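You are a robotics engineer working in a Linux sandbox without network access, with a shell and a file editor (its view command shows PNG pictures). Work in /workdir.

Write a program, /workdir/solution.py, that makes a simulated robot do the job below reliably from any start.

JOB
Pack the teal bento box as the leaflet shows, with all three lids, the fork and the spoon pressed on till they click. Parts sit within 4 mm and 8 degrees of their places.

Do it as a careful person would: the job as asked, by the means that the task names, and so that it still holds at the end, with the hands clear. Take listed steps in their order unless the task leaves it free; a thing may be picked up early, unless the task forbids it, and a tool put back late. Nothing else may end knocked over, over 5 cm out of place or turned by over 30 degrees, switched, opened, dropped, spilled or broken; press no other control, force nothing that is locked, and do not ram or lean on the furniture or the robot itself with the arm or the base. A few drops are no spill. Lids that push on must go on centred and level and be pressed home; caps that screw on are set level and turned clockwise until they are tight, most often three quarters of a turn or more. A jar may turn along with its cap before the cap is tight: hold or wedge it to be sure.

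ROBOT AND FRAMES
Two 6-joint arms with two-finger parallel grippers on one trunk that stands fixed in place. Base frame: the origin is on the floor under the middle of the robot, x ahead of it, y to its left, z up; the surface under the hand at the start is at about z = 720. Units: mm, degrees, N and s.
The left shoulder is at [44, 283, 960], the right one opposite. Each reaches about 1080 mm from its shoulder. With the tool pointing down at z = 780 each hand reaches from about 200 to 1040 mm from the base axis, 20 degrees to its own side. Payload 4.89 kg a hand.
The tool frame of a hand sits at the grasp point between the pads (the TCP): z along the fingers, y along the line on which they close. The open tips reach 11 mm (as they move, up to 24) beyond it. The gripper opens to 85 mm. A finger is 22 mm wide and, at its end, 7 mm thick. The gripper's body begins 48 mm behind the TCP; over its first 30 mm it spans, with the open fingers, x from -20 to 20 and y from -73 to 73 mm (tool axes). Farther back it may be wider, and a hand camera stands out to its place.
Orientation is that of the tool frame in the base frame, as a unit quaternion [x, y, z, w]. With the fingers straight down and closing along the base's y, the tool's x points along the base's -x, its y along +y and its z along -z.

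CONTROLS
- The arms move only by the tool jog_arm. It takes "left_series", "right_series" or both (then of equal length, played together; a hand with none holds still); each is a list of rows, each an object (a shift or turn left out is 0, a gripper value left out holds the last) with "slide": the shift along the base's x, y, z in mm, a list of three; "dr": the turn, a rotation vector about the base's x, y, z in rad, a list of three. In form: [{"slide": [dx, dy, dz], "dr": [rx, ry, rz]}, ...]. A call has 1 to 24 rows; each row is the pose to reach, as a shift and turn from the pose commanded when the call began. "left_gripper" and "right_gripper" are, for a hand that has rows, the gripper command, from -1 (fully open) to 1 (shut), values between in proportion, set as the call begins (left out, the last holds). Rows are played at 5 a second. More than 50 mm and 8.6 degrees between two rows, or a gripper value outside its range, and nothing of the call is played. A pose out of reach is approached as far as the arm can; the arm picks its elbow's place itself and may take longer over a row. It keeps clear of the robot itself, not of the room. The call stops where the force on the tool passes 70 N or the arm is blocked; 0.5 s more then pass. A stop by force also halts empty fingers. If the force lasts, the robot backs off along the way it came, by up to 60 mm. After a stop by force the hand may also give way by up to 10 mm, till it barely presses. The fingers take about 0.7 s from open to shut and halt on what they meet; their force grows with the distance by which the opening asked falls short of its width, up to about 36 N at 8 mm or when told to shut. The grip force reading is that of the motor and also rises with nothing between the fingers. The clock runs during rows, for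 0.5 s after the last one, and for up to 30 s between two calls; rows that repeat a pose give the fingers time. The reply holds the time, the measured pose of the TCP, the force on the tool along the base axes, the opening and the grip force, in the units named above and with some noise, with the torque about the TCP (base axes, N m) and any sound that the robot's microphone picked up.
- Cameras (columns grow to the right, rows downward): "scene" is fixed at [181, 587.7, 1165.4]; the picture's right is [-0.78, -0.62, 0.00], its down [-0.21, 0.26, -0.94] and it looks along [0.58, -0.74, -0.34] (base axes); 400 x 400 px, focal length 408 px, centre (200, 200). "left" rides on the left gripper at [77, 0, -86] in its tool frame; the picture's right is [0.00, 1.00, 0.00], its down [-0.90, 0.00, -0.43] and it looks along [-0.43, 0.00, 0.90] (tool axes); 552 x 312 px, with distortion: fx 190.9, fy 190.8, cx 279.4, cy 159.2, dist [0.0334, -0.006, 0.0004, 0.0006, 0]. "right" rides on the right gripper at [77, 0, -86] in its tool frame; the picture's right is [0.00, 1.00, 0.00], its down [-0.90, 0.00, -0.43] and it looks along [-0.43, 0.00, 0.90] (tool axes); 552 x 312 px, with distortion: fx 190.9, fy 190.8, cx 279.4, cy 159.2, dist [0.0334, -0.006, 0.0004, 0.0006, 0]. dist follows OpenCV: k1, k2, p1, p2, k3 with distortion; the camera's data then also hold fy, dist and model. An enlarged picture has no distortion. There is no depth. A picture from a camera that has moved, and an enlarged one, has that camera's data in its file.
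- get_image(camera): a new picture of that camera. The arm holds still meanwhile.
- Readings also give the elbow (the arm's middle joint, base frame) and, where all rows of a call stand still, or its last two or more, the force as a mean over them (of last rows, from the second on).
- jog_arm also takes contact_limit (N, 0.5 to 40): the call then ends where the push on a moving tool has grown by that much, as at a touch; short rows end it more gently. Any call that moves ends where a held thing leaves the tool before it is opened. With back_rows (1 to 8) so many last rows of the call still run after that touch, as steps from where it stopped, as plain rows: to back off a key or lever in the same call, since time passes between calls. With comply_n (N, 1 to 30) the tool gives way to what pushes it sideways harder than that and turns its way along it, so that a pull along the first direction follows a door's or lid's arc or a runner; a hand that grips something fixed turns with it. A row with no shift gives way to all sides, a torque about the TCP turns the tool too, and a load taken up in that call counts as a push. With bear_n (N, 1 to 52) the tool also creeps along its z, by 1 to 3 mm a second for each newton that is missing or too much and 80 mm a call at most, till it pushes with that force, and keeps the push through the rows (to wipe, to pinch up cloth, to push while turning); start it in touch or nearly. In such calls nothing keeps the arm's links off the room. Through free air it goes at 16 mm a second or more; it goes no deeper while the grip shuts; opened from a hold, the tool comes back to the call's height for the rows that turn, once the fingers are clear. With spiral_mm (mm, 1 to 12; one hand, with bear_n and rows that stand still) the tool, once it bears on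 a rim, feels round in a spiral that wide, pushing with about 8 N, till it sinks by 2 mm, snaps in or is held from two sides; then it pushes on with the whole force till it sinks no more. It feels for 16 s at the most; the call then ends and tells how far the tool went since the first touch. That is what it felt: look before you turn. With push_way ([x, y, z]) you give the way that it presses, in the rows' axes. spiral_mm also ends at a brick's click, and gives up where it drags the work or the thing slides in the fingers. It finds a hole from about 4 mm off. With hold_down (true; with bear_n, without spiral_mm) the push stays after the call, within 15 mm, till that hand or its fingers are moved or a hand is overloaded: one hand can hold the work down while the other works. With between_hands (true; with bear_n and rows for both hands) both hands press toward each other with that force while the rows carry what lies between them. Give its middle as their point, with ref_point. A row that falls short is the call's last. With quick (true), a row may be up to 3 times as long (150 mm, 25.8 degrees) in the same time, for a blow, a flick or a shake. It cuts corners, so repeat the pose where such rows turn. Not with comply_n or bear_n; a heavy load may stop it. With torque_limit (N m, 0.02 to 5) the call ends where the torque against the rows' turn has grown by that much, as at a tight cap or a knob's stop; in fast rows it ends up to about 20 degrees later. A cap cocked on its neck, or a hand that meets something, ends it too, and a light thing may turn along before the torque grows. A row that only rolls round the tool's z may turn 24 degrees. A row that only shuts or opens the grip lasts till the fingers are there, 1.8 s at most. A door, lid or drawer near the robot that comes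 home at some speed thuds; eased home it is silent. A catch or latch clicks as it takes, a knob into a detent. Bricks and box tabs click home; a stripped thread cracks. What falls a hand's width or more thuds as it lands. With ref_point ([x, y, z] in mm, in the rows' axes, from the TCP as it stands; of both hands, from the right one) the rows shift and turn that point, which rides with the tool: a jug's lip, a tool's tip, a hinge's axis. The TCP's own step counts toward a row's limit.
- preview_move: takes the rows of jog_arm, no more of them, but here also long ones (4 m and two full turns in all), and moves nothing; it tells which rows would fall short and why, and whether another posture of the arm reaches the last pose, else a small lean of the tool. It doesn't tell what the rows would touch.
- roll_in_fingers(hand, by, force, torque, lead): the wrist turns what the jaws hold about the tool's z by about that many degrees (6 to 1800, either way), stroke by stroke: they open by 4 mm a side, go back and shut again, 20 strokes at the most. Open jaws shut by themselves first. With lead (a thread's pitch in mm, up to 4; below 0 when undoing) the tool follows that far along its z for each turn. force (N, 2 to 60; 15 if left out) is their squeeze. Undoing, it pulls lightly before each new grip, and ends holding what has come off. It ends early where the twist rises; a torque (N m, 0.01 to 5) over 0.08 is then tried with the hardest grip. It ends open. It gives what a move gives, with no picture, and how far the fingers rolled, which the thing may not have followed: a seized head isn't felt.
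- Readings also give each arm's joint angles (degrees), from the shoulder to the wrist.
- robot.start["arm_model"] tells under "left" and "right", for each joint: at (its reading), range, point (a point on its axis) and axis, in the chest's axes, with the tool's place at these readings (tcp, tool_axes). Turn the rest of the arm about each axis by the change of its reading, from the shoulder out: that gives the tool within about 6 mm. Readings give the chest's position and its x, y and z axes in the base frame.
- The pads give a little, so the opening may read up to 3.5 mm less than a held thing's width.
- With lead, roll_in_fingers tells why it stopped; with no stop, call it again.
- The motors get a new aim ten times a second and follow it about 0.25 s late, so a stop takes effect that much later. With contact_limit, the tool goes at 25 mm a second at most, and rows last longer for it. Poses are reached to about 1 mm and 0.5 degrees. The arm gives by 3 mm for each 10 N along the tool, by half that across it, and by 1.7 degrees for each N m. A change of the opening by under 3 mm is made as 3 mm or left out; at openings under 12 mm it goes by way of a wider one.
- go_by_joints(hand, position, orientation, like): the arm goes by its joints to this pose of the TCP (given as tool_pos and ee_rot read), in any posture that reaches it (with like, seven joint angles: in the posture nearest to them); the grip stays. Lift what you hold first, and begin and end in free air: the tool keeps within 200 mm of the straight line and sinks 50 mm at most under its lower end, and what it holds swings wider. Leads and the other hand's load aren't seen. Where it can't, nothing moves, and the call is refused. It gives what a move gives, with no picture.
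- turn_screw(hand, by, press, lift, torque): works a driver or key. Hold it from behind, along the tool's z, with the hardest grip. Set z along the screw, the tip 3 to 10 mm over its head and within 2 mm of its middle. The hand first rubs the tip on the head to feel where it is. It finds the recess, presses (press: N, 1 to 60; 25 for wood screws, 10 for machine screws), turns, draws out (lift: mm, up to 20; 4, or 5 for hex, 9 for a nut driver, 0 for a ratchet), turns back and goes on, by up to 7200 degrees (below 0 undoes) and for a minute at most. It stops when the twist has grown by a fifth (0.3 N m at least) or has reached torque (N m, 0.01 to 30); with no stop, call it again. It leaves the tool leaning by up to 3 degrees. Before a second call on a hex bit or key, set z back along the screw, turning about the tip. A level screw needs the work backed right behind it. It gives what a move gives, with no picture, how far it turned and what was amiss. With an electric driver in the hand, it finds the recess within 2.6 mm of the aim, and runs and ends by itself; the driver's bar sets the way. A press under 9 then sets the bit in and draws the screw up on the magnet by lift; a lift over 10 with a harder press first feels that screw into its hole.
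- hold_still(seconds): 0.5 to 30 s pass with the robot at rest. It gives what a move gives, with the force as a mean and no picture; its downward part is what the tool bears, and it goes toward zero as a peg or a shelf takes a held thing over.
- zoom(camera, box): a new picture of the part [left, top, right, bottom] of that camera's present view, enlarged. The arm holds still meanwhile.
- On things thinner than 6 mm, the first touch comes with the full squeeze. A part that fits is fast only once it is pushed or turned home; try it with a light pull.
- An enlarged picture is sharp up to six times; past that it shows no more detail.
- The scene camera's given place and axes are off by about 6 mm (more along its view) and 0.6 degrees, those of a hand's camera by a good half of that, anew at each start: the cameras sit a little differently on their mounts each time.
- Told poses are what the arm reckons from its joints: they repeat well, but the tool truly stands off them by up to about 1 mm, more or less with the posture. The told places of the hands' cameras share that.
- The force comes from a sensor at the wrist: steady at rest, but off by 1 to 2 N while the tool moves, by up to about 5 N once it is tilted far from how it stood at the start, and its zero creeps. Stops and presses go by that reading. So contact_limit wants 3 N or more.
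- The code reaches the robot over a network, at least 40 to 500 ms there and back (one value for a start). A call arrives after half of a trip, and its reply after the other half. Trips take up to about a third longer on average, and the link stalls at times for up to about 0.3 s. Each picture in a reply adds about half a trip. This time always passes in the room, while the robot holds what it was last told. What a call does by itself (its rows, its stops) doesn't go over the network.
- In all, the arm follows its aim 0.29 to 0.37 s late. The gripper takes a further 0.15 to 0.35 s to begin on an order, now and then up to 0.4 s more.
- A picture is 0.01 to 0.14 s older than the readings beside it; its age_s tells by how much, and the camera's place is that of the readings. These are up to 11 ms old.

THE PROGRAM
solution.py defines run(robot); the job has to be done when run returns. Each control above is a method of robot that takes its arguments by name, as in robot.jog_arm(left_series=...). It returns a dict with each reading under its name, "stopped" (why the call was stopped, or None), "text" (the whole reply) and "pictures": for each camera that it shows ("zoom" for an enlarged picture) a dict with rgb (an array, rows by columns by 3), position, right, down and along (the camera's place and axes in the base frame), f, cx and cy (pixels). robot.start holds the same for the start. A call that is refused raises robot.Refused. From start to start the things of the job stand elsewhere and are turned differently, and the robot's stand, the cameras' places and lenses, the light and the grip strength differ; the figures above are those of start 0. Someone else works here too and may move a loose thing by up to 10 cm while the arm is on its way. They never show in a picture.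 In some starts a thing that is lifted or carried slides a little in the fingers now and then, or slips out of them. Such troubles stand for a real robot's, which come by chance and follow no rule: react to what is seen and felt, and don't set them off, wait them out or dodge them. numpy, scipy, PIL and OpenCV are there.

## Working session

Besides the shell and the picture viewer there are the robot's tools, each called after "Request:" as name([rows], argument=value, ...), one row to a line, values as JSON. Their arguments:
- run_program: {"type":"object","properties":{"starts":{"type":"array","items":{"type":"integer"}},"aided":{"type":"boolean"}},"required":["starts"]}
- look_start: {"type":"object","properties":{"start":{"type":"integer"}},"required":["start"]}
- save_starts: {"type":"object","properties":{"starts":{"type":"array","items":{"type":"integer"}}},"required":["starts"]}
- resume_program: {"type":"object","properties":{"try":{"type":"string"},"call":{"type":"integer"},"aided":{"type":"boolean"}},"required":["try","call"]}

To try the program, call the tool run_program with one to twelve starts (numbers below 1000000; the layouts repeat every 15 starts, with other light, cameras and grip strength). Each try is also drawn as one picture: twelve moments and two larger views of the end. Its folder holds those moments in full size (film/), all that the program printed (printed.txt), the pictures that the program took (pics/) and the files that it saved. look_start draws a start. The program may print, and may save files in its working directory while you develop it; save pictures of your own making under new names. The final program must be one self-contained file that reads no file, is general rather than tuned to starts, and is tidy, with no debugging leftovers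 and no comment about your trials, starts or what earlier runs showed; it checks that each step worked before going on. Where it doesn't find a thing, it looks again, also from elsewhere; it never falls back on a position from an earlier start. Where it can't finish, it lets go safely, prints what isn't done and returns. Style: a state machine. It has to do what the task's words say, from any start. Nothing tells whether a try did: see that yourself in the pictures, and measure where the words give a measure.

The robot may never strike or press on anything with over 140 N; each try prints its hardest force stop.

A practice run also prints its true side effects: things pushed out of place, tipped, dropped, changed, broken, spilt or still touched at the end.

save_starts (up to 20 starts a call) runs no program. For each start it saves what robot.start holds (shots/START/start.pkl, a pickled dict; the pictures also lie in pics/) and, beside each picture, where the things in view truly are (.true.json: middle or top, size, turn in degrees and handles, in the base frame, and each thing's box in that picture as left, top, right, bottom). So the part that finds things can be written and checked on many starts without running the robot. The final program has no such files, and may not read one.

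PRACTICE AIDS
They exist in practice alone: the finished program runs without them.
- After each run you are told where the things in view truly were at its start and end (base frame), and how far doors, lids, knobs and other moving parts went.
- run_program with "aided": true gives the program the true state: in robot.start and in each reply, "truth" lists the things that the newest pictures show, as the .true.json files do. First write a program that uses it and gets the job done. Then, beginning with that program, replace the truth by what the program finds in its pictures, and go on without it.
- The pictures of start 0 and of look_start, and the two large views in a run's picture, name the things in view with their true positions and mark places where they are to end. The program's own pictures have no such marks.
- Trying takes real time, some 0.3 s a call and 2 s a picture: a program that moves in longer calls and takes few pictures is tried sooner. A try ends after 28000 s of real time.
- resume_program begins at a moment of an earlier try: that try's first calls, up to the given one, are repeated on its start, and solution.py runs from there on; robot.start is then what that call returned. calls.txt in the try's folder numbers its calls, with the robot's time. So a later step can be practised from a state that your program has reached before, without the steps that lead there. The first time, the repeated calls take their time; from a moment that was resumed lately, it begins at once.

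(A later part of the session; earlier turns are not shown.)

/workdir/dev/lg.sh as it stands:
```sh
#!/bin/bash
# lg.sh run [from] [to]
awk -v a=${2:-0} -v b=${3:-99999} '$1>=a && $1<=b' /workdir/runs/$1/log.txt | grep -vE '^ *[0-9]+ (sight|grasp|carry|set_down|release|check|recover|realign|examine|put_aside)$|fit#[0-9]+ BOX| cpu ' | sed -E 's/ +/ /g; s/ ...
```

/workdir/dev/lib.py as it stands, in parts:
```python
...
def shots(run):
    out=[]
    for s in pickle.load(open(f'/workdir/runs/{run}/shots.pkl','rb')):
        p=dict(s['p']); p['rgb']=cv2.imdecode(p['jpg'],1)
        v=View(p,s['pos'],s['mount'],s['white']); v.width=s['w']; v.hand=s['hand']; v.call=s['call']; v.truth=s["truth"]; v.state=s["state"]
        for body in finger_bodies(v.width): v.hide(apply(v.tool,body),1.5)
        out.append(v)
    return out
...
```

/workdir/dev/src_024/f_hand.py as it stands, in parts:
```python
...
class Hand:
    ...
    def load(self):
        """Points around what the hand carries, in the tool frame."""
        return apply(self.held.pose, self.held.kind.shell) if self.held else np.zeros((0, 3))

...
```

```bash
cd /workdir; cat src/g_find.py; cat dev/audit.py dev/vf.py
```

```text
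# ---------------------------------------------------------------------------------------------
# Finding the box and the parts
# ---------------------------------------------------------------------------------------------

def find_box(view):
    """The box's pose from one picture, or None."""
    teal = ((view.mask("teal") > 0.5) & (view.clear > 0)).astype(np.uint8)
    count, labels, stats, _ = cv2.connectedComponentsWithStats(teal)
    for label in 1 + np.argsort(-stats[1:count, cv2.CC_STAT_AREA])[:3]:
        points = view.on_level(np.argwhere(labels == label)[:, ::-1], BOARD_Z + RIM / 2)
        middle, _, angle = cv2.minAreaRect(points[:, :2].astype(np.float32))
        starts = [shift(*middle, BOARD_Z) @ turn("z", (about + 90) % 180 - 90) for about in (angle, angle + 90)]
        best = max((fit(BOX, start, [view], (30, 30, 8, 0, 0, 10), 25) for start in starts), key=lambda one: one.match)
        if best.match > 0.55 and best.shown > 0.6:
            return shift(z=BOARD_Z - best.pose[2, 3]) @ best.pose
    return None


def calibrate(views, box):
    """Fits the camera's mount and the box's pose to pictures of the box and the hand's own pads."""
    def errors(values):
        for view in views + pad_views:
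            view.set_mount(values[:7])
        pose = nudged(box, values[7:])
        return np.concatenate([edge_errors(edges, pose, view) for edges, view in zip(on_box, views)]
                              + [edge_errors(edges, view.tool, view) for edges, view in zip(on_pads, pad_views)])

    spread = np.array([4, 4, 4, 0.01, 0.01, 0.01, 0.004, 15, 15, 0.3, 1e-6, 1e-6, 0.03])
    values, pad_views = np.zeros(13), [copy(view) for view in views]
    for reach in (12, 9, 6, 4, 3, 2, 1.5, 1.2):
        on_box, on_pads = [], []
        for view, pad_view in zip(views, pad_views):
            bodies = finger_bodies(view.width)
            for one, hiding, margin in ((view, bodies, reach / 2), (pad_view, bodies[2:], 1.0)):
                one.set_mount(values[:7])
                one.clear = np.ones_like(one.clear)
                for body in hiding:
                    one.hide(apply(one.tool, body), margin)
            on_box.append(find_edges(BOX, nudged(box, values[7:]), view, reach))
            on_pads.append(find_edges(Outline(DARK, bodies[:2], shade=1), view.tool, pad_view, reach * 0.7))
        values = solve(errors, values, spread, reach / 2)
    seen = sum(edges["seen"] for edges in on_box + on_pads)
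    return values[:7], Fit(nudged(box, values[7:]), np.sum(np.abs(errors(values)) < 0.8) / max(seen, 1), 1.0)


def plainest(*fits):
    """The first of the fits that matches about as well as any."""
    best = max(one.match for one in fits)
    return next(one for one in fits if one.match >= best - 0.05 - 0.3 * (1 - best))


def levelled(kind, pose, levels=()):
    """The pose, turned level about the thing's middle and set down on the nearest of the levels."""
    frame = resting_frame(kind, pose)[1]
    middle = apply(inverse(frame) @ pose, kind.middle)
    flat = shift(*apply(pose, kind.middle)) @ turn("z", heading(frame)) @ shift(*-middle)
    flat[2, 3] = min(levels, key=lambda level: abs(level - flat[2, 3]), default=flat[2, 3])
    return flat @ inverse(frame) @ pose


def measure(kind, pose, views, terrain, levels, reach=8.0):
    """Fits a thing near the pose: flat on one of the levels, unless it plainly lies otherwise."""
    def fit_from(start, reach, rise, tilt):
        return fit(kind.outline, start, views, (reach, reach, rise, tilt, tilt, 10), reach, terrain)

    level = fit_from(levelled(kind, pose), reach, 4, 0)
    free = max(fit_from(level.pose, 2.4, 3, 10), fit_from(pose, 3, 3, 10), fit_from(pose, reach, reach, 10),
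               key=lambda one: one.match)
    level = max(level, fit_from(levelled(kind, free.pose), 2.4, 3, 0), key=lambda one: one.match)
    possible = [one for one in (level, free) if apply(one.pose, kind.points)[:, 2].min() > min(levels) - 2.5]
    return plainest(fit_from(levelled(kind, level.pose, levels), 2.4, 0, 0), *possible)


def measure_held(kind, held, width, view, others):
    """Fits a thing between the pads, where it may have slid or even swung; poses are in the tool frame."""
    def fit_within(spread, reach):
        return fit(kind.outline, view.tool @ held @ shape, [view], spread, reach, axes=view.tool[:3, :3])

    view = without_lookalikes(view, kind, others)
    squash = min((view.width + 1.2) / width, 1) if kind.give else 1
    shape = pose_of(rotation=held[:3, :3].T @ np.diag([1, squash, 1]) @ held[:3, :3])
    shape = shift(*kind.middle) @ shape @ shift(*-kind.middle)
    slides = [fit_within((3, 0.1, 3, 0, 0, 0), reach) for reach in (6, 12)]
    slid = plainest(fit_within((0.5, 0.1, 0.2, 0, 0, 0), 2), *(one for one in slides if one.match > 0.7))
    swung = plainest(*(fit_within((size, 0.3, size, 1, 2.5 * size, 1), reach) for size, reach in ((4, 4), (6, 9), (10, 18))))
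    swing = math.degrees(np.linalg.norm(turn_between(slid.pose, swung.pose)))
    best = swung if swung.match > max(slid.match + 0.05 + 0.015 * min(swing, 16), 0.7) else slid
    return Fit(inverse(view.tool) @ best.pose @ np.linalg.inv(shape), best.match, best.shown)


def colour_share(kind, pose, views, terrain):
    """The share of the thing's visible inside that has its colours, in the view that shows most of them."""
    points = apply(pose, kind.filling)
    shares = [0.0]
    for view in views:
        pixels = view.project(points)
        seen = (view.sample(view.clear, pixels) > 0.99) & terrain.shows(points, view.eye)
        if seen.mean() > 0.3:
            shares.append(float(view.sample(view.mask(*kind.outline.colours), pixels)[seen].mean()))
    return max(shares)


def believable(kind, found, views, terrain):
    """Whether a fit's outline lies on edges; a patchy one will do if the colour is right throughout."""
    return found.match >= max(0.35, 0.78 - 0.6 * colour_share(kind, found.pose, views, terrain))


def still_there(thing, views, terrain):
    """False if the views plainly show that the thing is no longer where it was."""
    points = apply(thing.pose, thing.kind.skin)
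    if np.mean(terrain.height(points) > points[:, 2]) > 0.7:
        return True
    found = fit(thing.kind.outline, thing.pose, views, (2, 2, 0, 0, 0, 2), 3, terrain)
    return found.shown < 0.25 or (distance(found.pose, thing.pose) < 3 and believable(thing.kind, found, views, terrain))


def follow_box(box, views):
    """The pose of the open box, if the views show that it has been pushed; else the given pose."""
    found = fit(BOX, box, views, (8, 8, 0, 0, 0, 4), 8)
    if found.match < 0.6:
        others = [fit(BOX, start, views, (8, 8, 0, 0, 0, 4), 8) for start in map(find_box, views) if start is not None]
        found = max([found] + others, key=lambda one: one.match)
    pose = max((found.pose @ turn("z", about) for about in (0, 180)), key=lambda pose: pose[:3, 0] @ box[:3, 0])
    moved = np.linalg.norm(apply(pose, BOX.bodies[0]) - apply(box, BOX.bodies[0]), axis=1).max()
    return shift(z=box[2, 3] - pose[2, 3]) @ pose if found.match > 0.55 and moved > 1.5 else box


def without_lookalikes(view, kind, things):
    """The view, with the things that have the kind's colours marked as hiding what they cover."""
    view = copy(view)
    view.clear = view.clear.copy()
    for thing in things:
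        colour = view.sample(view.mask(*kind.outline.colours), view.project(apply(thing.pose, thing.kind.skin)))
        if (thing.kind is kind or colour.mean() > 0.4) and view.depth(thing.middle) > thing.kind.radius + 20:
            for body in thing.bodies():
                view.hide(body, 1.5)
    return view


class Likeness:
    """Rates many poses of a thing at once by how its colours fill the views around a spot."""

    WAYS = circle(1, 0, 12)[:, :2]

    def __init__(self, kind, spot, views, terrain):
        self.kind, self.corner = kind, spot[:2] - (kind.radius + 90)
        ticks = np.arange(0, 2 * kind.radius + 180, 1.5)
        cells = block(ticks + self.corner[0], ticks + self.corner[1], (0,))
        self.heights = terrain.height(cells).reshape(len(ticks), -1).astype(np.float32)
        self.sights = [sight for sight in (self.sight(view, spot) for view in views) if sight]

    def ground(self, points):
        cells = np.clip(np.round((points[..., :2] - self.corner) / 1.5).astype(int), 0, len(self.heights) - 1)
        return self.heights[cells[..., 0], cells[..., 1]]

    def sight(self, view, spot):
        """What a view tells: the thing's blob, the distance from it, and down to what height each pixel sees."""
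        scale = view.focal / view.depth(spot)
        blob = ((view.mask(*self.kind.outline.colours) > 0.5) & (view.clear > 0)).astype(np.uint8)
        blob = cv2.morphologyEx(blob, cv2.MORPH_OPEN, np.ones((3, 3)))
        _, labels, stats, middles = cv2.connectedComponentsWithStats(cv2.morphologyEx(blob, cv2.MORPH_CLOSE, np.ones((5, 5))))
        areas = stats[:, cv2.CC_STAT_AREA] / scale ** 2
        areas *= np.linalg.norm(middles - view.project(spot), axis=1) / scale < self.kind.radius + 30
        areas[0] = 0
        if areas.max() < 25:
            return None
        blob = (areas > 0.2 * areas.max())[labels]
        outside = cv2.distanceTransform((~blob & (view.clear > 0)).astype(np.uint8), cv2.DIST_L2, 3) / scale
        pixels = np.argwhere(np.ones_like(blob[::3, ::3]))[:, ::-1] * 3
        floor = np.full(len(pixels), TABLE_Z - 20, np.float32)
        for z in np.arange(self.heights.min(), min(self.heights.max(), BOARD_Z + 90), 1.5):
            floor[self.ground(view.on_level(pixels, z)) >= z - 0.1] = z
        floor = cv2.resize(floor.reshape(blob[::3, ::3].shape), None, fx=3, fy=3, interpolation=cv2.INTER_NEAREST)
        inside = np.argwhere(blob)[:, ::-1]
        return view, scale, outside, floor, (inside @ self.WAYS.T).max(axis=0), inside.mean(axis=0)

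    def middle(self):
        """The point nearest to the rays through the middles of the blobs."""
        matrix, target = 1e-4 * np.eye(3), np.zeros(3)
        for view, *_, pixel in self.sights:
            point = view.on_level(pixel, BOARD_Z + 20)[0]
            off_ray = np.eye(3) - 0.98 * np.outer(*[unit(point - view.eye)] * 2)
            matrix, target = matrix + off_ray, target + (off_ray + 1e-4 * np.eye(3) / len(self.sights)) @ point
        return np.linalg.solve(matrix, target)

    def misfit(self, poses):
        """Roughly in mm: how far the thing sticks out of the blobs, falls short of them, sinks in or floats."""
        points = self.kind.skin @ np.swapaxes(poses[:, :3, :3], 1, 2) + poses[:, None, :3, 3]
        heights = points[..., 2] - self.ground(points)
        total = np.zeros(len(poses))
        for view, scale, outside, floor, reach, _ in self.sights:
            pixels = view.project(points)
            seen = points[..., 2] > view.sample(floor, pixels) - 4
            total += 3 * np.mean(np.where(seen, np.minimum(view.sample(outside, pixels), 12), 0.2), axis=1)
            total += np.mean(np.clip((reach - (pixels @ self.WAYS.T).max(axis=1)) / scale, 0, 12), axis=1)
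        sunk, floating = np.clip(-heights - 4, 0, 6).mean(axis=1), np.clip(heights.min(axis=1) - 2, 0, 15)
        return total / len(self.sights) + 2 * sunk + 0.15 * floating

    def best_poses(self, count):
        """Lets a crowd of poses creep toward a better fit; returns the best that differ from each other."""
        def strewn(poses, mm, degrees):
            turns = Rotation.from_rotvec(random.normal(0, math.radians(degrees), (len(poses), 3))).as_matrix()
            moved = poses.copy()
            moved[:, :3, :3] = turns @ poses[:, :3, :3]
            moved[:, :3, 3] += (poses - moved)[:, :3, :3] @ self.kind.middle + random.normal(0, mm, (len(poses), 3))
            return moved

        random = np.random.default_rng(0)
        crowd = strewn(np.repeat(shift(*(self.middle() - self.kind.middle))[None], 4000, axis=0), 3, 360)
        crowd = crowd[np.argsort(self.misfit(crowd))[:60]]
        for size in np.geomspace(7, 0.4, 16):
            brood = np.stack([crowd] + [strewn(crowd, size, min(2.2 * size, 70 * size / self.kind.radius)) for _ in range(24)])
            misfits = self.misfit(brood.reshape(-1, 4, 4)).reshape(brood.shape[:2])
            crowd = brood[misfits.argmin(axis=0), np.arange(len(crowd))]
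        best = []
        for pose in crowd[np.argsort(misfits.min(axis=0))]:
            gaps = [cdist(apply(pose, self.kind.skin), apply(other, self.kind.skin)).min(axis=1).mean() for other in best]
            if len(best) < count and min(gaps, default=np.inf) > 0.14 * self.kind.radius:
                best.append(pose)
        return best


def search_pose(kind, spot, views, terrain, levels, hints=()):
    """The fit of a thing that lies at one of the hinted poses, or else anyhow near the spot; or None."""
    likeness = Likeness(kind, spot, views, terrain)
    if not likeness.sights:
        return None
    hinted = [measure(kind, hint, views, terrain, [hint[2, 3]], 4.0) for hint in hints]
    hinted = [one for one in hinted if one.match > 0.4 and colour_share(kind, one.pose, views, terrain) > 0.8]
    starts = [kind.turned(pose, about) for pose in likeness.best_poses(4) for about in (UPRIGHT, OVERTURNED)
              if not kind.reversible or (pose @ about)[2, 2] >= 0]
    fits = [measure(kind, start, views, terrain, levels, 4.0) for start in starts]
    misfits = likeness.misfit(np.array([one.pose for one in fits]))
    scores = [one.match for one in hinted] + [one.match - misfit / 8 + 0.02 * one.pose[2, 2] for one, misfit in zip(fits, misfits)]
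    return (hinted + fits)[np.argmax(scores)] if max(scores) > 0.15 else None


CELL = 2.0


def footprint(bodies, shape, origin):
    """The cells that the bodies cover, seen from above, in a map that begins at `origin`."""
    cells = np.zeros(shape, np.uint8)
    for body in bodies:
        corners = np.round(16 * (body[:, :2] - origin)[:, ::-1] / CELL).astype(np.int32)
        cv2.fillConvexPoly(cells, cv2.convexHull(corners), 1, shift=4)
    return cells


def widened(cells, margin):
    return cv2.dilate(cells, np.ones((2 * margin + 1,) * 2, np.uint8))


@cache
def stencils(kind):
    """The poses in which a thing is laid out about the origin, each with a filter that answers to it."""
    half = math.ceil(kind.radius / CELL) + 5
    found = []
    for about in range(0, 360, 15) if kind is PICK else range(0, min(360 // len(kind.turns), 180), 6):
        pose = turn("z", about) @ kind.settled(LYING if kind is PICK else UPRIGHT)
        inside = footprint([apply(pose, body) for body in kind.outline.bodies], (2 * half + 1,) * 2, -half * CELL)
        ring = widened(inside, 4) - inside
        found.append((pose, (inside / inside.sum() - 0.6 * ring / ring.sum()).astype(np.float32)))
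    return found


class TableMap:
    """The table seen from above, put together from several views."""

    def __init__(self, views, board, box, things):
        self.views, self.board, self.things = views, board, list(things)
        self.terrain = Terrain(board, box, things)
        xs, ys = np.arange(-280, 260, CELL), np.arange(-480, 480, CELL)
        cells = block(xs, ys, (0,)).reshape(len(xs), len(ys), 3)
        self.origin = cells[0, 0, :2].copy()
        self.leaflet = (cells[..., 0] > 185) & (np.abs(cells[..., 1]) < 250)
        self.ground = apply(board, cells)
        heights = self.terrain.height(self.ground).astype(np.float32)
        self.ground[..., 2] = cv2.medianBlur(cv2.morphologyEx(heights, cv2.MORPH_OPEN, np.ones((8, 8))), 3)

    def count(self, kind):
        return sum(thing.kind is kind for thing in self.things)

    def cells_of(self, bodies):
        return footprint([apply(inverse(self.board), body) for body in bodies], self.leaflet.shape, self.origin)

    def colour(self, colours, height):
        """How much of the colours lies at that height over each cell, known things and the leaflet aside."""
        total, weight = 0.0, 0.01
        for view in self.views:
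            pixels = view.project(self.ground + height * UP)
            clear = view.sample(view.clear, pixels)
            total, weight = total + clear * view.sample(view.mask(*colours), pixels), weight + clear
        colour = total / weight * ~self.leaflet
        for thing in self.things:
            cells = self.cells_of(thing.bodies())
            if np.sum(colour * cells) > 0.2 * cells.sum():
                colour *= 1 - widened(cells, 2)
        return colour

    def likely_poses(self, kind, count):
        poses, filters = zip(*stencils(kind))
        colour = self.colour(kind.outline.colours, apply(poses[0], kind.outline.bodies[0])[:, 2].mean())
        scores = np.array([cv2.filter2D(colour, -1, one, borderType=cv2.BORDER_CONSTANT) for one in filters])
        best, found = scores.max(axis=0), []
        while len(found) < count and best.max() > 0.15:
            cell = np.unravel_index(np.argmax(best), best.shape)
            rest = poses[np.argmax(scores[:, cell[0], cell[1]])]
            found.append(pose_of(self.ground[cell], self.board[:3, :3]) @ rest)
            best[widened(self.cells_of([apply(found[-1], kind.points)]), 6) > 0] = 0
        return found

    def confirm(self, kind, pose):
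        """The best fit of a thing at the pose, either way round; None unless outline and colour agree."""
        views = [view for view in self.views
                 if view.sample(view.clear, view.project(apply(pose, kind.filling))).mean() > 0.3]
        if not views:
            return None
        middle = shift(*apply(pose, kind.middle))
        lopsided = len(kind.turns) == 1 or kind is PICK
        starts = [middle @ turn("z", about) @ inverse(middle) @ pose for about in (0, 180)[:1 + lopsided]]
        best = max((fit(kind.outline, start, views, (8, 8, 5, 6, 6, 8), 8, self.terrain) for start in starts),
                   key=lambda one: one.match)
        return best if best.match > 0.45 and colour_share(kind, best.pose, views, self.terrain) > 0.65 else None

    def find(self, kind, count):
        """Adds up to `count` things of the kind, lying as they are laid out, to the known things."""
        fits = [self.confirm(kind, pose) for pose in self.likely_poses(kind, count + 2)]
        for one in sorted(filter(None, fits), key=lambda one: -one.match):
            thing = Thing(kind, one.pose)
            if count and all(np.linalg.norm(thing.middle - other.middle) > 12 for other in self.things):
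                self.things.append(thing)
                count -= 1

    def guess(self, kind, blanks):
        """Adds a vague thing where most of the kind's colour is left, away from the spots that proved blank.

        Tells whether there is such a place.
        """
        guesses = []
        for height in (3, 15, 30):
            colour = cv2.GaussianBlur(self.colour(kind.outline.colours, height), (0, 0), min(kind.radius / 3, 12) / CELL)
            for blank in blanks:
                colour *= np.linalg.norm(self.ground - blank, axis=2) > 35
            cell = np.unravel_index(np.argmax(colour), colour.shape)
            guesses.append((colour[cell], self.ground[cell] + height * UP))
        share, spot = max(guesses, key=lambda guess: guess[0])
        if share > 0.04:
            self.things.append(Thing(kind, shift(*(spot - kind.middle)), vague=True))
        return share > 0.04
import sys,re,glob
for d in sorted(glob.glob('/workdir/runs/%s_*'%sys.argv[1])):
    L=open(d+'/log.txt').read().split('\n'); out=[]; step=None; snaps={}; tries={}; worst=(0,'')
    for l in L:
        m=re.search(r'===== (.*) try (\d+)',l)
        if m: step=m[1]; tries[step]=tries.get(step,0)+1
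        if 'heard' in l and ('snap' in l or 'click' in l): snaps[step]=snaps.get(step,0)+len(re.findall('snap|click',l))
        if '!!' in l: out.append(l.split()[0]+':'+re.sub(r".*Blocked\(.|.\)$|the |stopped in row \d+ |; the comm.*|\(\w+ hand\): ",'',l).replace('did not enter its seat','miss').replace('held thing left tool','DROP')[:32])
        m=re.search(r'judged (.*) \[(.*)\] True',l)
        if m:
            e=[float(x) for x in m[2].split()]
            if max(e[0],abs(e[1]),e[2]/2)>2.4: out.append(l.split()[0]+':judged %s %s'%(m[1],e))
    n=lambda w:sum(1 for l in L if re.match(r' *\d+ %s$'%w,l))
    print(d.split('start')[-1],L[-2].split()[0],'snaps',''.join(str(snaps.pop(k,0)) for k in("pepper pot's lid","tofu pot's lid",'big lid','fork','spoon')),snaps or '','sv%d ex%d in%d ho%d mr%d pa%d'%tuple(map(n,('survey','examine','inspect','hand_over','make_room','put_aside'))),{k:v for k,v in tries.items() if v>1+('pick' in k)} or '',' | '.join(out))
import sys; sys.path.insert(0,'/workdir/dev')
from lib import *
# vf.py run fitno...   draws the fits ; 'sN' = plain shot N
run=sys.argv[1]; V=shots(run); F=pickle.load(open(f'/workdir/runs/{run}/fits.pkl','rb')); ims=[]
for a in sys.argv[2:]:
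    if a[0]=='s': im=show(V[int(a[1:])]); cv2.putText(im,a,(3,12),0,.45,(0,0,255),1); ims.append(im); continue
    f=F[int(a)]; o=BOX if f['kind']=='BOX' else globals()[f['kind']].outline
    for n in f['views']:
        im=draw(V[n],o,f['pose']); cv2.putText(im,f'{a}:{n}',(3,12),0,.45,(0,0,255),1); ims.append(im)
grid(ims,3)
```

```bash
cd /workdir; W=170 dev/lg.sh 024_start126 470 640 | head -120
```

```text
 470 fit#401 measure [138, 139] m 87 90 90 89 88 *89 sh 0.93 [797.5 -456.5 736.9] lean 0.0 d [0.4 0.7 -0.5] rot [-0.6 2.2 0.3]
 472 r cl6 [797.6 -440.7 760.8] F [-0.7 0.3 -0.5] w 32.0 0.1 
 473 r [797.7 -440.7 760.8] F [-0.6 0.6 -0.2] w 13.3 39.7 
 475 fit#405 measure_held [140] m 80 80 59 *87 85 85 sh 0.40 [865.3 -181. 812.7] lean 0.4 d [0. 0.1 1.2] rot [-0.6 0. 0.4]
 475 fit#408 BIG_LID [140] m 0.65 sh 0.28 [898.2 -182.5 770.1] lean 0.0 d [0.6 -2.3 0.] rot [-0. -0. 0.]
 477 r cl6 [866.3 -168.5 821.1] F [-1.1 0.6 -0.3] w 12.9 39.2 
 478 r cl8 [866.1 -168.7 810.7] F [-1.1 0.3 0.3] w 12.9 39.4 row 17 : 
 479 r [866.1 -168.8 810.3] F [-0.6 0.2 0.4] w 20.7 0.1 
 480 r [866.1 -168.9 855.] F [-1. 0.1 -0.2] w 20.7 0.0 
 480 left at [-0.1 -0.6 2.9] rot [-0.2 0. -0.]
 484 fit#414 measure [141, 142] m 91 92 92 93 90 *88 sh 0.84 [866.4 -184.5 785.1] lean 0.0 d [0.3 -0.2 -2.9] rot [0.2 -0. -0.]
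 484 judged fork [0.9 0. 0.] False -> press
 484 press
 486 r cl6 [866.5 -170. 821.6] F [-0.6 -0.2 0.5] w 0.0 31.1 
 487 r cl35 [867.6 -170.3 817.4] F [-1.6 0.7 3.2] w 0.0 31.9 row 21 : 
 492 fit#420 measure [143, 144] m 85 85 85 84 85 *84 sh 0.83 [866.6 -184.3 785.1] lean 0.0 d [0.2 0.2 0.] rot [-0. 0. -0.1]
 492 judged fork [0.8 0. 0.2] False -> press
 492 press
 494 r cl6 [867.1 -170.5 821.3] F [-0.4 0.2 0.4] w 0.0 33.6 
 495 r cl35 [868. -170.6 817.5] F [-2.6 1. 3.9] w 0.0 32.2 row 22 : 
 500 fit#426 measure [145, 146] m 83 86 85 86 84 *84 sh 0.84 [867.1 -184.4 785.1] lean 0.0 d [0.5 -0.1 0.] rot [0. 0. 0.1]
 500 judged fork [1.2 0. 0.1] False -> choose
 500 inspect
 508 fit#452 BIG_LID [147, 148, 149, 150] m 0.75 sh 0.76 [898.7 -179.9 770.1] lean 0.0 d [0.5 2.6 -0.] rot [-0. 0. -0.]
 508 fit#453 ICE_PACK [147, 148, 149, 150] m 0.75 sh 0.98 [948. -180.1 781.1] lean 0.0 d [1.4 -0.9 0.] rot [-0. 0. -0.3]
 508 box [0. -0. 0.] rot [0. -0. -0.]
 508 undone ['fork', 'spoon']
 508 judged fork [1.2 0. 0.1] False -> choose
 508 ===== fork try 2 R cost 9.9 w 13 room 2.8 tilt 0 0 [867.1 -184.2 789.7]
 511 r cl6 [867. -171.2 807.9] F [-1.1 0.2 0.2] w 21.1 0.2 
 512 r [866.9 -171.2 807.9] F [-1. 0.2 0.] w 13.3 38.9 
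 515 fit#457 measure_held [151] m 81 81 71 *87 87 87 sh 0.42 [866.7 -183.8 813.8] lean 0.6 d [0.1 -0. 1.6] rot [-0.6 0.1 0.3]
 515 fit#460 BIG_LID [151] m 0.68 sh 0.28 [898.8 -183. 770.1] lean 0.0 d [0.6 -0.4 0.] rot [-0. -0. 0.1]
 517 r cl6 [867.4 -171.1 818.3] F [-1. 0.1 0.5] w 12.9 39.3 
 518 r cl8 [866.7 -171.4 808.] F [-0.1 0.6 0.5] w 12.9 38.9 row 20 : 
 519 r [866.7 -171.4 808.1] F [-0.6 0.5 0.5] w 22.1 0.1 
 520 r [866.1 -171. 853.] F [-1. 0.4 -0.3] w 22.1 0.1 
 520 left at [-0.2 -0.5 1.7] rot [-0.4 -0.1 -0.3]
 524 fit#466 measure [152, 153] m 90 89 90 90 90 *85 sh 0.84 [867. -184.4 785.1] lean 0.0 d [0.4 0.2 -1.7] rot [0.4 0.1 0.6]
 524 judged fork [0.3 -0. 0.3] False -> press
 524 press
 526 r cl6 [866.5 -170.5 821.2] F [-0.9 0. 0.3] w 0.0 31.5 
 527 r cl35 [867. -170.3 817.5] F [-1.2 0.1 2.8] w 0.0 32.3 row 21 : 
 532 fit#472 measure [154, 155] m 87 88 88 88 87 *87 sh 0.83 [866.9 -183.9 785.1] lean 0.0 d [-0.1 0.5 0.] rot [0. 0. -0.2]
 532 judged fork [0.2 0. 0.1] False -> press
 532 press
 534 r cl6 [866.9 -170. 821.] F [-0.5 0.2 0.2] w 0.0 33.4 
 535 r cl35 [867.2 -170. 817.6] F [-1.6 0.1 3.2] w 0.0 31.5 row 21 : 
 540 fit#478 measure [156, 157] m 84 85 85 85 84 *84 sh 0.83 [867.5 -183.9 785.1] lean 0.0 d [0.5 -0. 0.] rot [0. 0. -0.]
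 540 judged fork [0.7 -0. 0.] False -> choose
 540 inspect
 548 fit#504 BIG_LID [158, 159, 160, 161] m 0.76 sh 0.76 [899.4 -179.7 770.1] lean 0.0 d [0.6 3.2 -0.] rot [0. 0. -0.2]
 548 box [0. -0. 0.] rot [0. -0. -0.]
 548 undone ['big lid', 'ice pack', 'fork']
 556 search#2 [162, 163, 164, 165] m 0.74 fit#505
 556 examined big lid judge [899. -179.7 786.7] lean 0 TRUE green bento lid [899.0, -179.0, 788.0] 0 -90.0
 556 judged big lid [2. -2.5 0.1] True -> choose
 564 search#3 [166, 167, 168, 169] m 0.85 fit#564
 564 examined ice pack judge [948.3 -180. 789.1] lean 0 TRUE blue ice pack [947.0, -180.0, 790.0] 0 90.0
 564 judged ice pack [0.4 0. 0.1] True -> choose
 564 ===== fork try 3 R cost 9.0 w 13 room 3.4 tilt 0 0 [867.5 -183.7 789.7]
 569 fit#577 measure [170, 171] m *92 91 93 90 91 0 sh 0.93 [867.5 -184.4 786.9] lean 0.0 d [0. -0.5 1.8] rot [-0. -0. 0.1]
 571 r cl6 [867.7 -170.5 809.5] F [-0.6 0.2 0.2] w 20.7 0.1 
 572 r [867.6 -170.6 809.4] F [-1.4 0.4 0.4] w 13.3 40.3 
 575 fit#586 measure_held [172] m 82 82 82 *88 88 88 sh 0.41 [866.7 -180.7 810.6] lean 0.6 d [0.1 0.4 -0.2] rot [-0.7 0.1 0.3]
 575 fit#589 BIG_LID [172] m 0.55 sh 0.28 [899.2 -180.4 769.2] lean 0.0 d [0.1 -0.7 -0.] rot [0. -0. 0.1]
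 577 r cl6 [867.5 -167.4 820.3] F [-0.7 0. -0.5] w 12.9 40.6 
 578 r cl8 [867. -167.6 811.] F [-1.3 0.5 1.2] w 12.9 40.6 row 17 : 
 579 r [866.9 -167.7 810.8] F [-0.7 0.7 0.3] w 20.7 0.0 
 580 r [866.9 -167.8 855.7] F [-0.2 0.8 -0.1] w 20.7 0.0 
 580 left at [0.2 -0.3 4.2] rot [-0.6 0. 0.1]
 584 fit#590 measure [173, 174] m *90 89 90 89 90 53 sh 0.95 [867.1 -181.5 788.5] lean 0.0 d [-0.1 -0.5 0.2] rot [0.6 -0. -0.]
 584 judged fork [0.7 4.4 0.1] False -> press
 584 press
 586 r cl6 [866.5 -167.5 824.8] F [-0.6 0.8 0.5] w 0.0 33.6 
 587 r cl35 [867.3 -167.5 817.8] F [-1.8 0.7 3.6] w 0.0 32.0 heard: snap | row 21 : 
 592 fit#601 measure [175, 176] m 85 87 87 87 85 *80 sh 0.83 [868.4 -181.1 784.2] lean 0.0 d [1.3 0.4 -0.8] rot [-0. -0. -0.2]
 592 judged fork [1.4 0. 0.1] True -> choose
 592 ===== spoon try 1 R cost 5.2 w 13 room 14.0 tilt 8 8 [737.3 -456.6 742.5]
 596 fit#607 measure [177, 178] m 95 97 97 97 95 *94 sh 0.93 [737.8 -456.3 736.9] lean 0.0 d [0.5 0.1 -1.] rot [-0.4 -0.2 0.2]
 598 r cl6 [738. -441.5 760.2] F [-0.7 0.2 0.6] w 31.6 0.2 
 599 r [738.1 -441.5 760.2] F [-0.9 0.3 0.7] w 12.9 34.8 
 601 fit#611 measure_held [179] m 92 92 87 *99 99 99 sh 0.59 [834.7 -180.5 810.5] lean 1.2 d [0.2 0.1 1.5] rot [-1.1 0.2 0.1]
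 601 fit#614 BIG_LID [179] m 0.53 sh 0.23 [898.1 -180.4 769.2] lean 0.0 d [-1. -0.7 -0.] rot [0. -0. -0.1]
 603 r cl6 [833.9 -166.5 819.4] F [-0.9 0.3 0.2] w 12.9 34.7 
 604 r cl8 [835.6 -166.4 810.6] F [-0.9 0.1 2.1] w 12.9 35.0 row 17 : 
 605 r [835.2 -166.6 809.7] F [-0.8 -0.1 -0.1] w 22.1 0.0 
 606 r [835.3 -166.8 854.7] F [-0.8 1.1 -0.1] w 22.1 0.1 
 606 left at [0.7 -0.1 4.6] rot [-0.6 -0.1 -0.3]
 610 fit#619 measure [180, 181] m 93 97 97 97 *93 56 sh 0.93 [835.5 -180.6 788.6] lean 0.0 d [-0.3 0.3 -0.1] rot [0.6 0.1 -0.]
 610 judged spoon [0.5 4.4 0.4] False -> press
 610 press
 612 r cl6 [835.3 -166.8 824.9] F [-0.8 0.1 0.4] w 0.0 33.7 
 613 r cl35 [836. -166.4 817.6] F [-1.5 0. 3.9] w 0.0 31.5 heard: snap | row 20 : 
 618 fit#621 measure [182, 183] m *92 94 94 94 92 83 sh 0.85 [835.8 -180.9 786.1] lean 0.0 d [0.3 -0.4 1.3] rot [-0. -0. -0.1]
 618 judged spoon [0.8 1.9 0.4] True -> choose
 618 inspect
 626 fit#652 BIG_LID [184, 185, 186, 187] m 0.67 sh 0.74 [899.9 -179.3 769.2] lean 0.0 d [0.9 0.4 0.] rot [-0. 0. 0.1]
 626 fit#653 ICE_PACK [184, 185, 186, 187] m 0.76 sh 0.98 [949.4 -179.5 780.2] lean 0.0 d [1.1 0.6 0.] rot [0. 0. -0.1]
 626 fit#654 FORK [184, 185, 186, 187] m 0.70 sh 0.89 [867.8 -180.9 784.2] lean 0.0 d [-0.6 0.2 0.] rot [0. 0. -0.1]
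 626 fit#655 SPOON [184, 185, 186, 187] m 0.94 sh 0.96 [835.9 -180.8 786.1] lean 0.0 d [0.2 0.1 -0.] rot [-0. 0. 0.2]
 626 box [0. -0. 0.] rot [0. -0. -0.]
 626 undone []
 626 finish
```

```bash
cd /workdir; python dev/vf.py 024_start126 408 460 452; python - <<'E'
from PIL import Image
print(Image.open('/tmp/m.png').size)
E
```

```text
(1656, 630)
```

View /tmp/m.png

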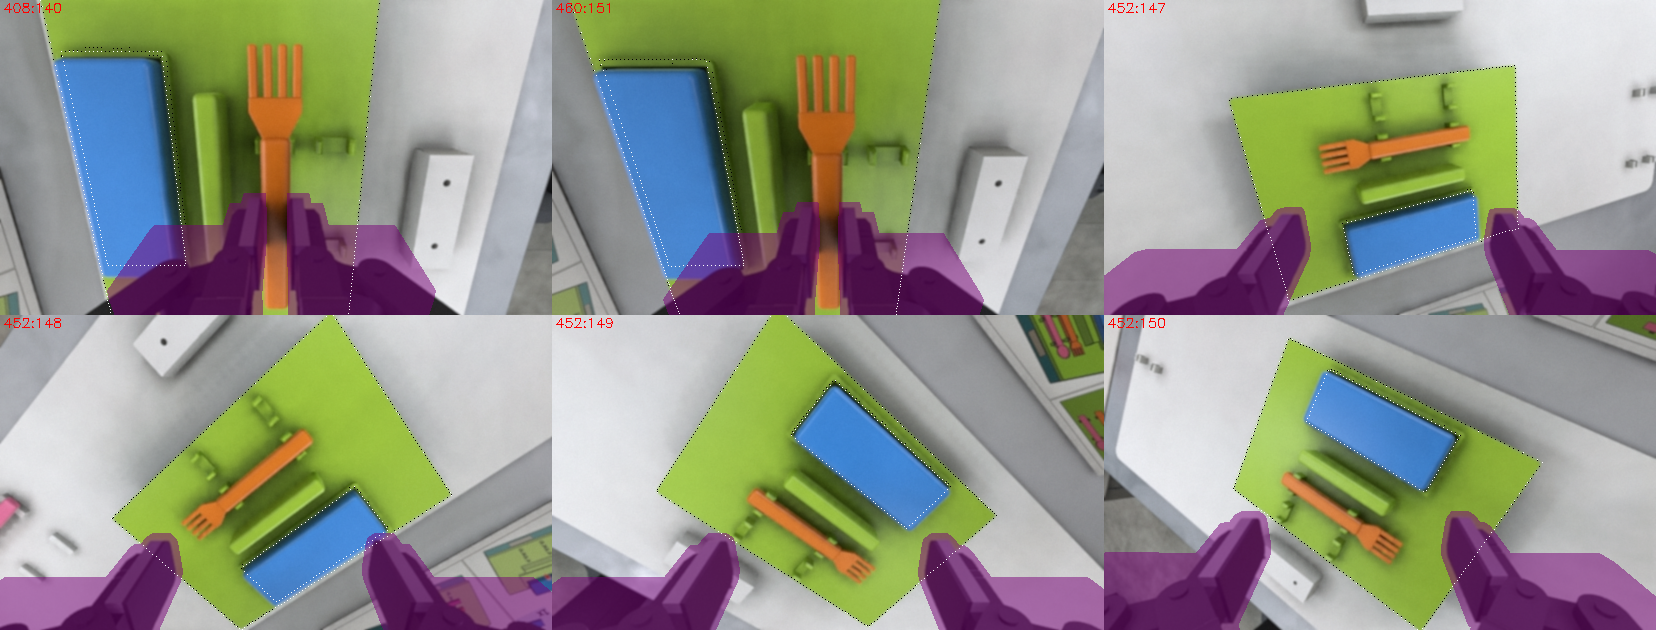

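```bash
cd /workdir; python - <<'E'
import pickle,glob,numpy as np,collections
D=collections.defaultdict(list)
for d in sorted(glob.glob('runs/024_*')):
    for f in pickle.load(open(d+'/fits.pkl','rb')):
        if f['state']=='carry' and f['kind'] in('PEPPER_POT','TOFU_POT','WRAP','BIG_LID') and abs(f['pose'][2,3]-f['start'][2,3])<1e-3:
            if (f['kind']=='WRAP' and 'pick' not in f['step']) or (f['kind']=='BIG_LID' and f['step']=='big lid') or ('POT' in f['kind'] and 'lid' not in f['step']): continue
            D[f['kind'],f['step']].append((round(f['match'],2),round(float(np.linalg.norm((f['pose']-f['start'])[:3,3])),1)))
for k,v in D.items(): print(k,sorted(v))
E
```

```text
('PEPPER_POT', "pepper pot's lid") [(np.float64(0.0), 0.0), (np.float64(0.0), 0.0), (np.float64(0.15), 0.2), (np.float64(0.67), 0.3), (np.float64(0.77), 1.5), (np.float64(0.78), 0.3), (np.float64(0.79), 0.4), (np.float64(0.81), 0.6), (np.float64(0.82), 1.2), (np.float64(0.85), 0.6), (np.float64(0.86), 0.7), (np.float64(0.87), 0.7)]
('TOFU_POT', "tofu pot's lid") [(np.float64(0.0), 0.0), (np.float64(0.88), 0.4), (np.float64(0.89), 0.4), (np.float64(0.9), 0.3), (np.float64(0.9), 0.3), (np.float64(0.9), 0.6), (np.float64(0.91), 0.1), (np.float64(0.91), 0.6), (np.float64(0.92), 0.1), (np.float64(0.92), 0.3), (np.float64(0.93), 0.2), (np.float64(0.93), 0.7), (np.float64(0.93), 1.7)]
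('WRAP', "back wrap's pick") [(np.float64(0.78), 0.1), (np.float64(0.89), 0.6), (np.float64(0.94), 1.5), (np.float64(0.95), 0.0), (np.float64(0.97), 0.4), (np.float64(0.97), 1.2), (np.float64(0.98), 0.1), (np.float64(0.98), 0.8), (np.float64(0.98), 0.9), (np.float64(0.99), 1.3), (np.float64(1.0), 0.2), (np.float64(1.0), 0.2), (np.float64(1.0), 0.4), (np.float64(1.0), 0.7), (np.float64(1.0), 1.9)]
('WRAP', "front wrap's pick") [(np.float64(0.44), 1.0), (np.float64(0.51), 0.6), (np.float64(0.63), 0.4), (np.float64(0.69), 0.6), (np.float64(0.7), 1.3), (np.float64(0.71), 1.1), (np.float64(0.72), 0.8), (np.float64(0.73), 0.8), (np.float64(0.77), 0.3), (np.float64(0.79), 1.0), (np.float64(0.81), 1.1), (np.float64(0.9), 0.4)]
('BIG_LID', 'ice pack') [(np.float64(0.89), 0.1), (np.float64(0.9), 0.3), (np.float64(0.9), 0.5), (np.float64(0.92), 0.5), (np.float64(0.94), 0.3), (np.float64(0.94), 0.3), (np.float64(0.94), 0.5), (np.float64(0.95), 0.2), (np.float64(0.95), 0.3), (np.float64(0.95), 0.4), (np.float64(0.95), 0.5), (np.float64(0.96), 0.2)]
('BIG_LID', 'fork') [(np.float64(0.41), 0.8), (np.float64(0.55), 0.7), (np.float64(0.56), 1.1), (np.float64(0.59), 0.0), (np.float64(0.59), 1.0), (np.float64(0.6), 0.4), (np.float64(0.64), 1.6), (np.float64(0.65), 2.4), (np.float64(0.68), 0.7), (np.float64(0.71), 0.4), (np.float64(0.71), 0.6), (np.float64(0.71), 2.3), (np.float64(0.77), 1.5), (np.float64(0.89), 0.4)]
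('BIG_LID', 'spoon') [(np.float64(0.4), 0.4), (np.float64(0.49), 1.3), (np.float64(0.51), 0.3), (np.float64(0.51), 0.4), (np.float64(0.53), 1.2), (np.float64(0.53), 1.2), (np.float64(0.53), 1.8), (np.float64(0.54), 1.8), (np.float64(0.55), 0.2), (np.float64(0.57), 0.7), (np.float64(0.57), 0.9), (np.float64(0.61), 2.7), (np.float64(0.65), 0.3), (np.float64(0.66), 0.2), (np.float64(0.66), 0.4), (np.float64(0.67), 0.6)]
```

```bash
cd /workdir; for s in 37 54 44 59 152 111 39 40; do grep -B1 "judged ice" runs/024_start$s/log.txt | head -2 | cut -c1-150; done
```

```text
 435      believable ice pack True m 0.53 share 1.00
 435   judged ice pack [3.1 0.  0. ] True -> choose
 391      fit#327 measure [108, 109] m 59 69 69 52 59 *62 sh 0.95 [946.4 -29.8 780.8] lean 0.0 d [ 0.6  1.4 -1.1] rot [-0.  -0.1  0.2]
 391   judged ice pack [0.9 0.  0.1] True -> choose
 438      fit#393 measure [132, 133] m 92 92 92 92 92 *92 sh 0.96 [845.8  20.7 782.7] lean 0.0 d [-0.8  0.7  0.3] rot [-0.  0. -0.]
 438   judged ice pack [0.2 0.  0. ] True -> choose
 380      fit#311 measure [111, 112] m 80 80 80 79 80 *81 sh 0.96 [846.2  19.7 782.9] lean 0.0 d [-0.1  0.4 -0. ] rot [0.  0.2 0.1]
 380   judged ice pack [0.2 0.  0.1] True -> choose
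 511      fit#488 measure [159, 160] m 80 80 80 80 79 *81 sh 0.95 [847.  -30.6 782.9] lean 0.0 d [ 0.3 -0.2  0.2] rot [0. 0. 0.]
 511   judged ice pack [ 0.4 -0.   0.2] True -> choose
 441      fit#369 measure [128, 129] m 66 71 71 71 66 *66 sh 1.00 [ 948.3 -176.2  783. ] lean 0.0 d [ 0.4  1.1 -0.2] rot [-0.1  0.1  0.1]
 441   judged ice pack [ 1.8 -0.   0.2] True -> choose
 520   examined ice pack judge [693.  -33.9 737.9] lean 0 TRUE blue ice pack [693.0, -35.0, 738.0] 0 -99.0
 520   judged ice pack [254.2 -52.1   8.6] False -> choose
 414   examined ice pack judge [ 837.  -208.5  738. ] lean 0 TRUE blue ice pack [837.0, -209.0, 738.0] 0 173.0
 414   judged ice pack [188.6 -53.7  83. ] False -> choose
```

```bash
cd /workdir; W=160 dev/lg.sh 024_start37 415 436; n=$(grep -B3 "judged ice" runs/024_start37/log.txt | grep -o 'fit#[0-9]* measure' | head -1 | tr -dc 0-9); python dev/vf.py 024_start37 $n
```

```text
 417 fit#393 measure [117, 118] m 88 88 88 88 *88 73 sh 0.89 [899.1 -129. 770.8] lean 0.0 d [0.2 -0.1 -1.3] rot [-0. -0. 0.1]
 417 judged big lid [0.9 -1.3 0.1] True -> choose
 417 ===== ice pack try 1 R cost 9.5 w 46 room 14.0 tilt 20 24 [741.2 -266.4 735.4]
 421 fit#400 measure [119, 120] m 98 98 98 98 98 *98 sh 1.00 [740.9 -266.5 729.4] lean 0.0 d [0.1 0.4 2.8] rot [3.5 -2.6 0.1]
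 423 r cl6 [739.6 -270.2 760.] F [-1.3 0.2 0.6] w 64.8 0.2 
 424 r [739.6 -270.1 760.1] F [-0.8 0.7 1.2] w 46.1 40.3 
 426 fit#403 measure_held [121] m 90 90 *90 89 89 89 sh 0.59 [948.1 -128.8 807.4] lean 0.1 d [-0. 0.4 0.3] rot [0. -0. 0.]
 426 fit#407 BIG_LID [121] m 0.94 sh 0.21 [898.9 -129.3 770.8] lean 0.0 d [-0.2 -0.2 0.] rot [-0. -0. -0.1]
 428 r cl6 [948. -133.3 821.] F [-0.4 0.3 -0.7] w 46.1 39.6 
 429 r cl8 [948. -133.7 812.7] F [0.3 0.1 1.2] w 46.1 39.8 row 18 : 
 430 r [948. -133.7 812.7] F [0.1 0.1 0.] w 55.2 0.1 
 431 r [948.1 -133.1 857.3] F [-0.8 -0.1 0.] w 55.2 0.0 
 431 left at [0.1 -0.3 0.4] rot [-0.1 -0.1 -0.1]
 435 fit#413 measure [122, 123] m 54 59 62 61 55 *53 sh 1.00 [948.3 -126.2 781.8] lean 0.0 d [0.2 3.3 -0.4] rot [0.1 0.1 0.1]
 435 believable ice pack True m 0.53 share 1.00
 435 judged ice pack [3.1 0. 0.] True -> choose
 435 ===== fork try 1 R cost 5.7 w 13 room 14.0 tilt 8 8 [797.9 -407. 742.1]
```

View /tmp/m.png

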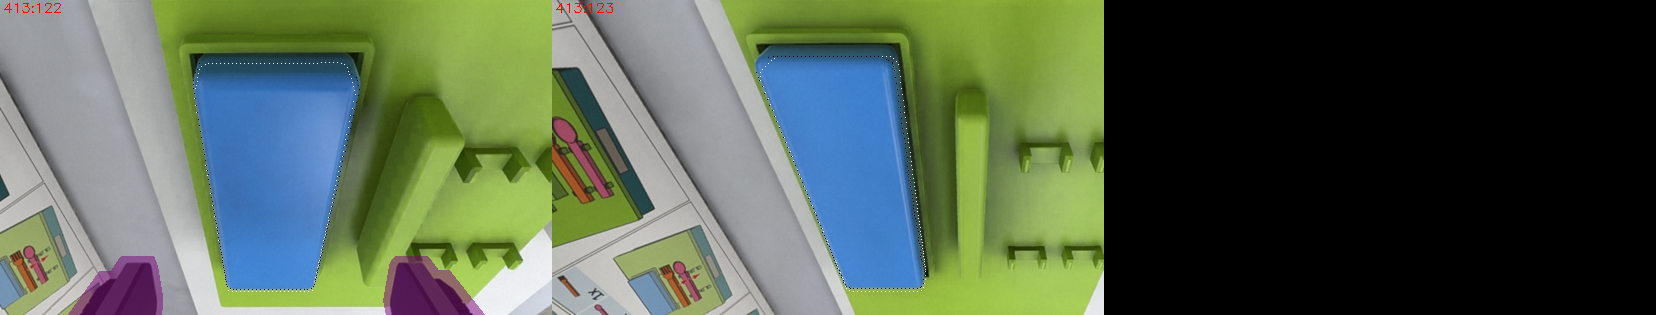

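```bash
cd /workdir; cat dev/lib.py | head -40; python - <<'E'
import sys; sys.path.insert(0,'/workdir/dev')
from lib import *
V=shots('024_start37'); v=V[122]
np.set_printoptions(precision=2,suppress=True)
for y in range(44,90,3): print(y,v.hsv[y,270])
# hue of the box
for run in ('024_start37','024_start54','024_start44','024_start59','024_start152','024_start111','024_start39'):
    V=shots(run); h=np.concatenate([v.hsv[(v.hsv[...,0]>160)&(v.hsv[...,0]<203)&(v.hsv[...,1]>0.3)][:,0] for v in V[1:11]])
    b=np.concatenate([v.hsv[(v.hsv[...,0]>200)&(v.hsv[...,0]<230)&(v.hsv[...,1]>0.4)][:,0] for v in V[11:19]])
    print(run,np.percentile(h,[1,50,95,99]),np.percentile(b,[5,50,95]))
E
```

```text
import pickle,sys,numpy as np,cv2
np.set_printoptions(precision=2,suppress=True,linewidth=160)
import glob
for _f in sorted(glob.glob('/workdir/src/[a-y]_*.py')): exec(compile(open(_f).read(),_f,'exec'))
def load(run): return pickle.load(open(f'/workdir/runs/{run}/pics.pkl','rb'))
def draw(view,outline,pose,reach=2,s=1):
    im=(np.clip(view.rgb,0,1)*255).astype('u1')[...,::-1].copy()
    im[view.clear<1]=im[view.clear<1]//2+np.array([60,0,60],'u1')
    im=cv2.resize(im,None,fx=s,fy=s)
    sp,_,_=outline_points(outline,pose,view)
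    for u in view.project(apply(pose,sp)): cv2.circle(im,tuple(int(round((a+.5)*s-.5)) for a in u),0,(255,255,255),1+(s>1))
    e=find_edges(outline,pose,view,reach)
    for u in e['pixels']: cv2.circle(im,tuple(int(round((a+.5)*s-.5)) for a in u),0,(0,0,0),1)
    return im
def grid(ims,n,out='/tmp/m.png'):
    H=max(i.shape[0] for i in ims);W=max(i.shape[1] for i in ims)
    o=np.zeros((H*((len(ims)+n-1)//n),W*n,3),np.uint8)
    for k,i in enumerate(ims): o[k//n*H:k//n*H+i.shape[0],k%n*W:k%n*W+i.shape[1]]=i
    cv2.imwrite(out,o)
def mortho(view,pose,xr,yr,s=4,grid=10):
    import ortho
    p=dict(position=view.eye,right=view.pose[:3,0],down=view.pose[:3,1],along=view.pose[:3,2],f=view.focal,cx=view.centre[0]+.5,cy=view.centre[1]+.5,rgb=(np.clip(view.rgb,0,1)*255).astype('u1'))
    return ortho.ortho(p,pose[:3,3],pose[:3,0],pose[:3,1],xr,yr,s,grid)
def shapefit(mk,shape0,sspread,pose0,pspread,views,mount=None,reaches=(10,6,3,1.5,1,1),mspread=None):
    """fit shape params + pose (+ mount); outline points are re-linearised via the shape's numeric derivative"""
    ns=len(shape0); x=np.r_[np.zeros(6),shape0,mount if mount is not None else []]
    prior=np.r_[np.zeros(6),shape0,np.zeros(6) if mount is not None else []]
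    sp=np.r_[pspread,sspread,([4,4,4,.01,.01,.01] if mspread is None else mspread) if mount is not None else []]
    for reach in reaches:
        if mount is not None:
            for v in views: v.set_mount(x[-6:])
        o=mk(*x[6:6+ns]); pose=nudged(pose0,x[:6])
        E=[find_edges(o,pose,v,reach) for v in views]
        V0=np.vstack(list(o.bodies)+list(o.loops)); D=[]
        for k in range(ns):
            y=x[6:6+ns].copy(); y[k]+=1e-3; o2=mk(*y); D.append((np.vstack(list(o2.bodies)+list(o2.loops))-V0)/1e-3)
        DE=[]
        for e in E:
            d=np.linalg.norm(e['spots'][:,None]-V0,axis=2)
            # on a segment between two vertices: find the pair
44 [80.57  0.69  0.48]
47 [80.2   0.68  0.46]
50 [82.27  0.65  0.41]
53 [120.65   0.36   0.25]
56 [183.43   0.48   0.22]
59 [196.5    0.55   0.31]
62 [200.48   0.58   0.35]
65 [200.57   0.59   0.35]
68 [201.06   0.61   0.37]
71 [204.31   0.64   0.4 ]
74 [207.81   0.67   0.47]
77 [210.92   0.68   0.55]
80 [212.45   0.7    0.6 ]
83 [212.99   0.7    0.65]
86 [213.07   0.71   0.67]
89 [212.48   0.71   0.7 ]
024_start37 [185.03 186.83 188.1  189.28] [211.98 213.12 215.18]
024_start54 [184.65 187.32 189.43 190.64] [210.65 212.58 215.33]
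024_start44 [183.73 186.87 188.78 190.22] [211.88 213.27 215.11]
024_start59 [182.85 186.55 188.17 189.36] [211.49 213.19 214.81]
024_start152 [183.74 186.82 188.93 190.26] [211.37 213.16 215.19]
024_start111 [184.41 186.74 188.45 189.76] [212.16 213.51 215.39]
024_start39 [184.36 187.   188.81 189.98] [212.63 213.56 215.5 ]
```

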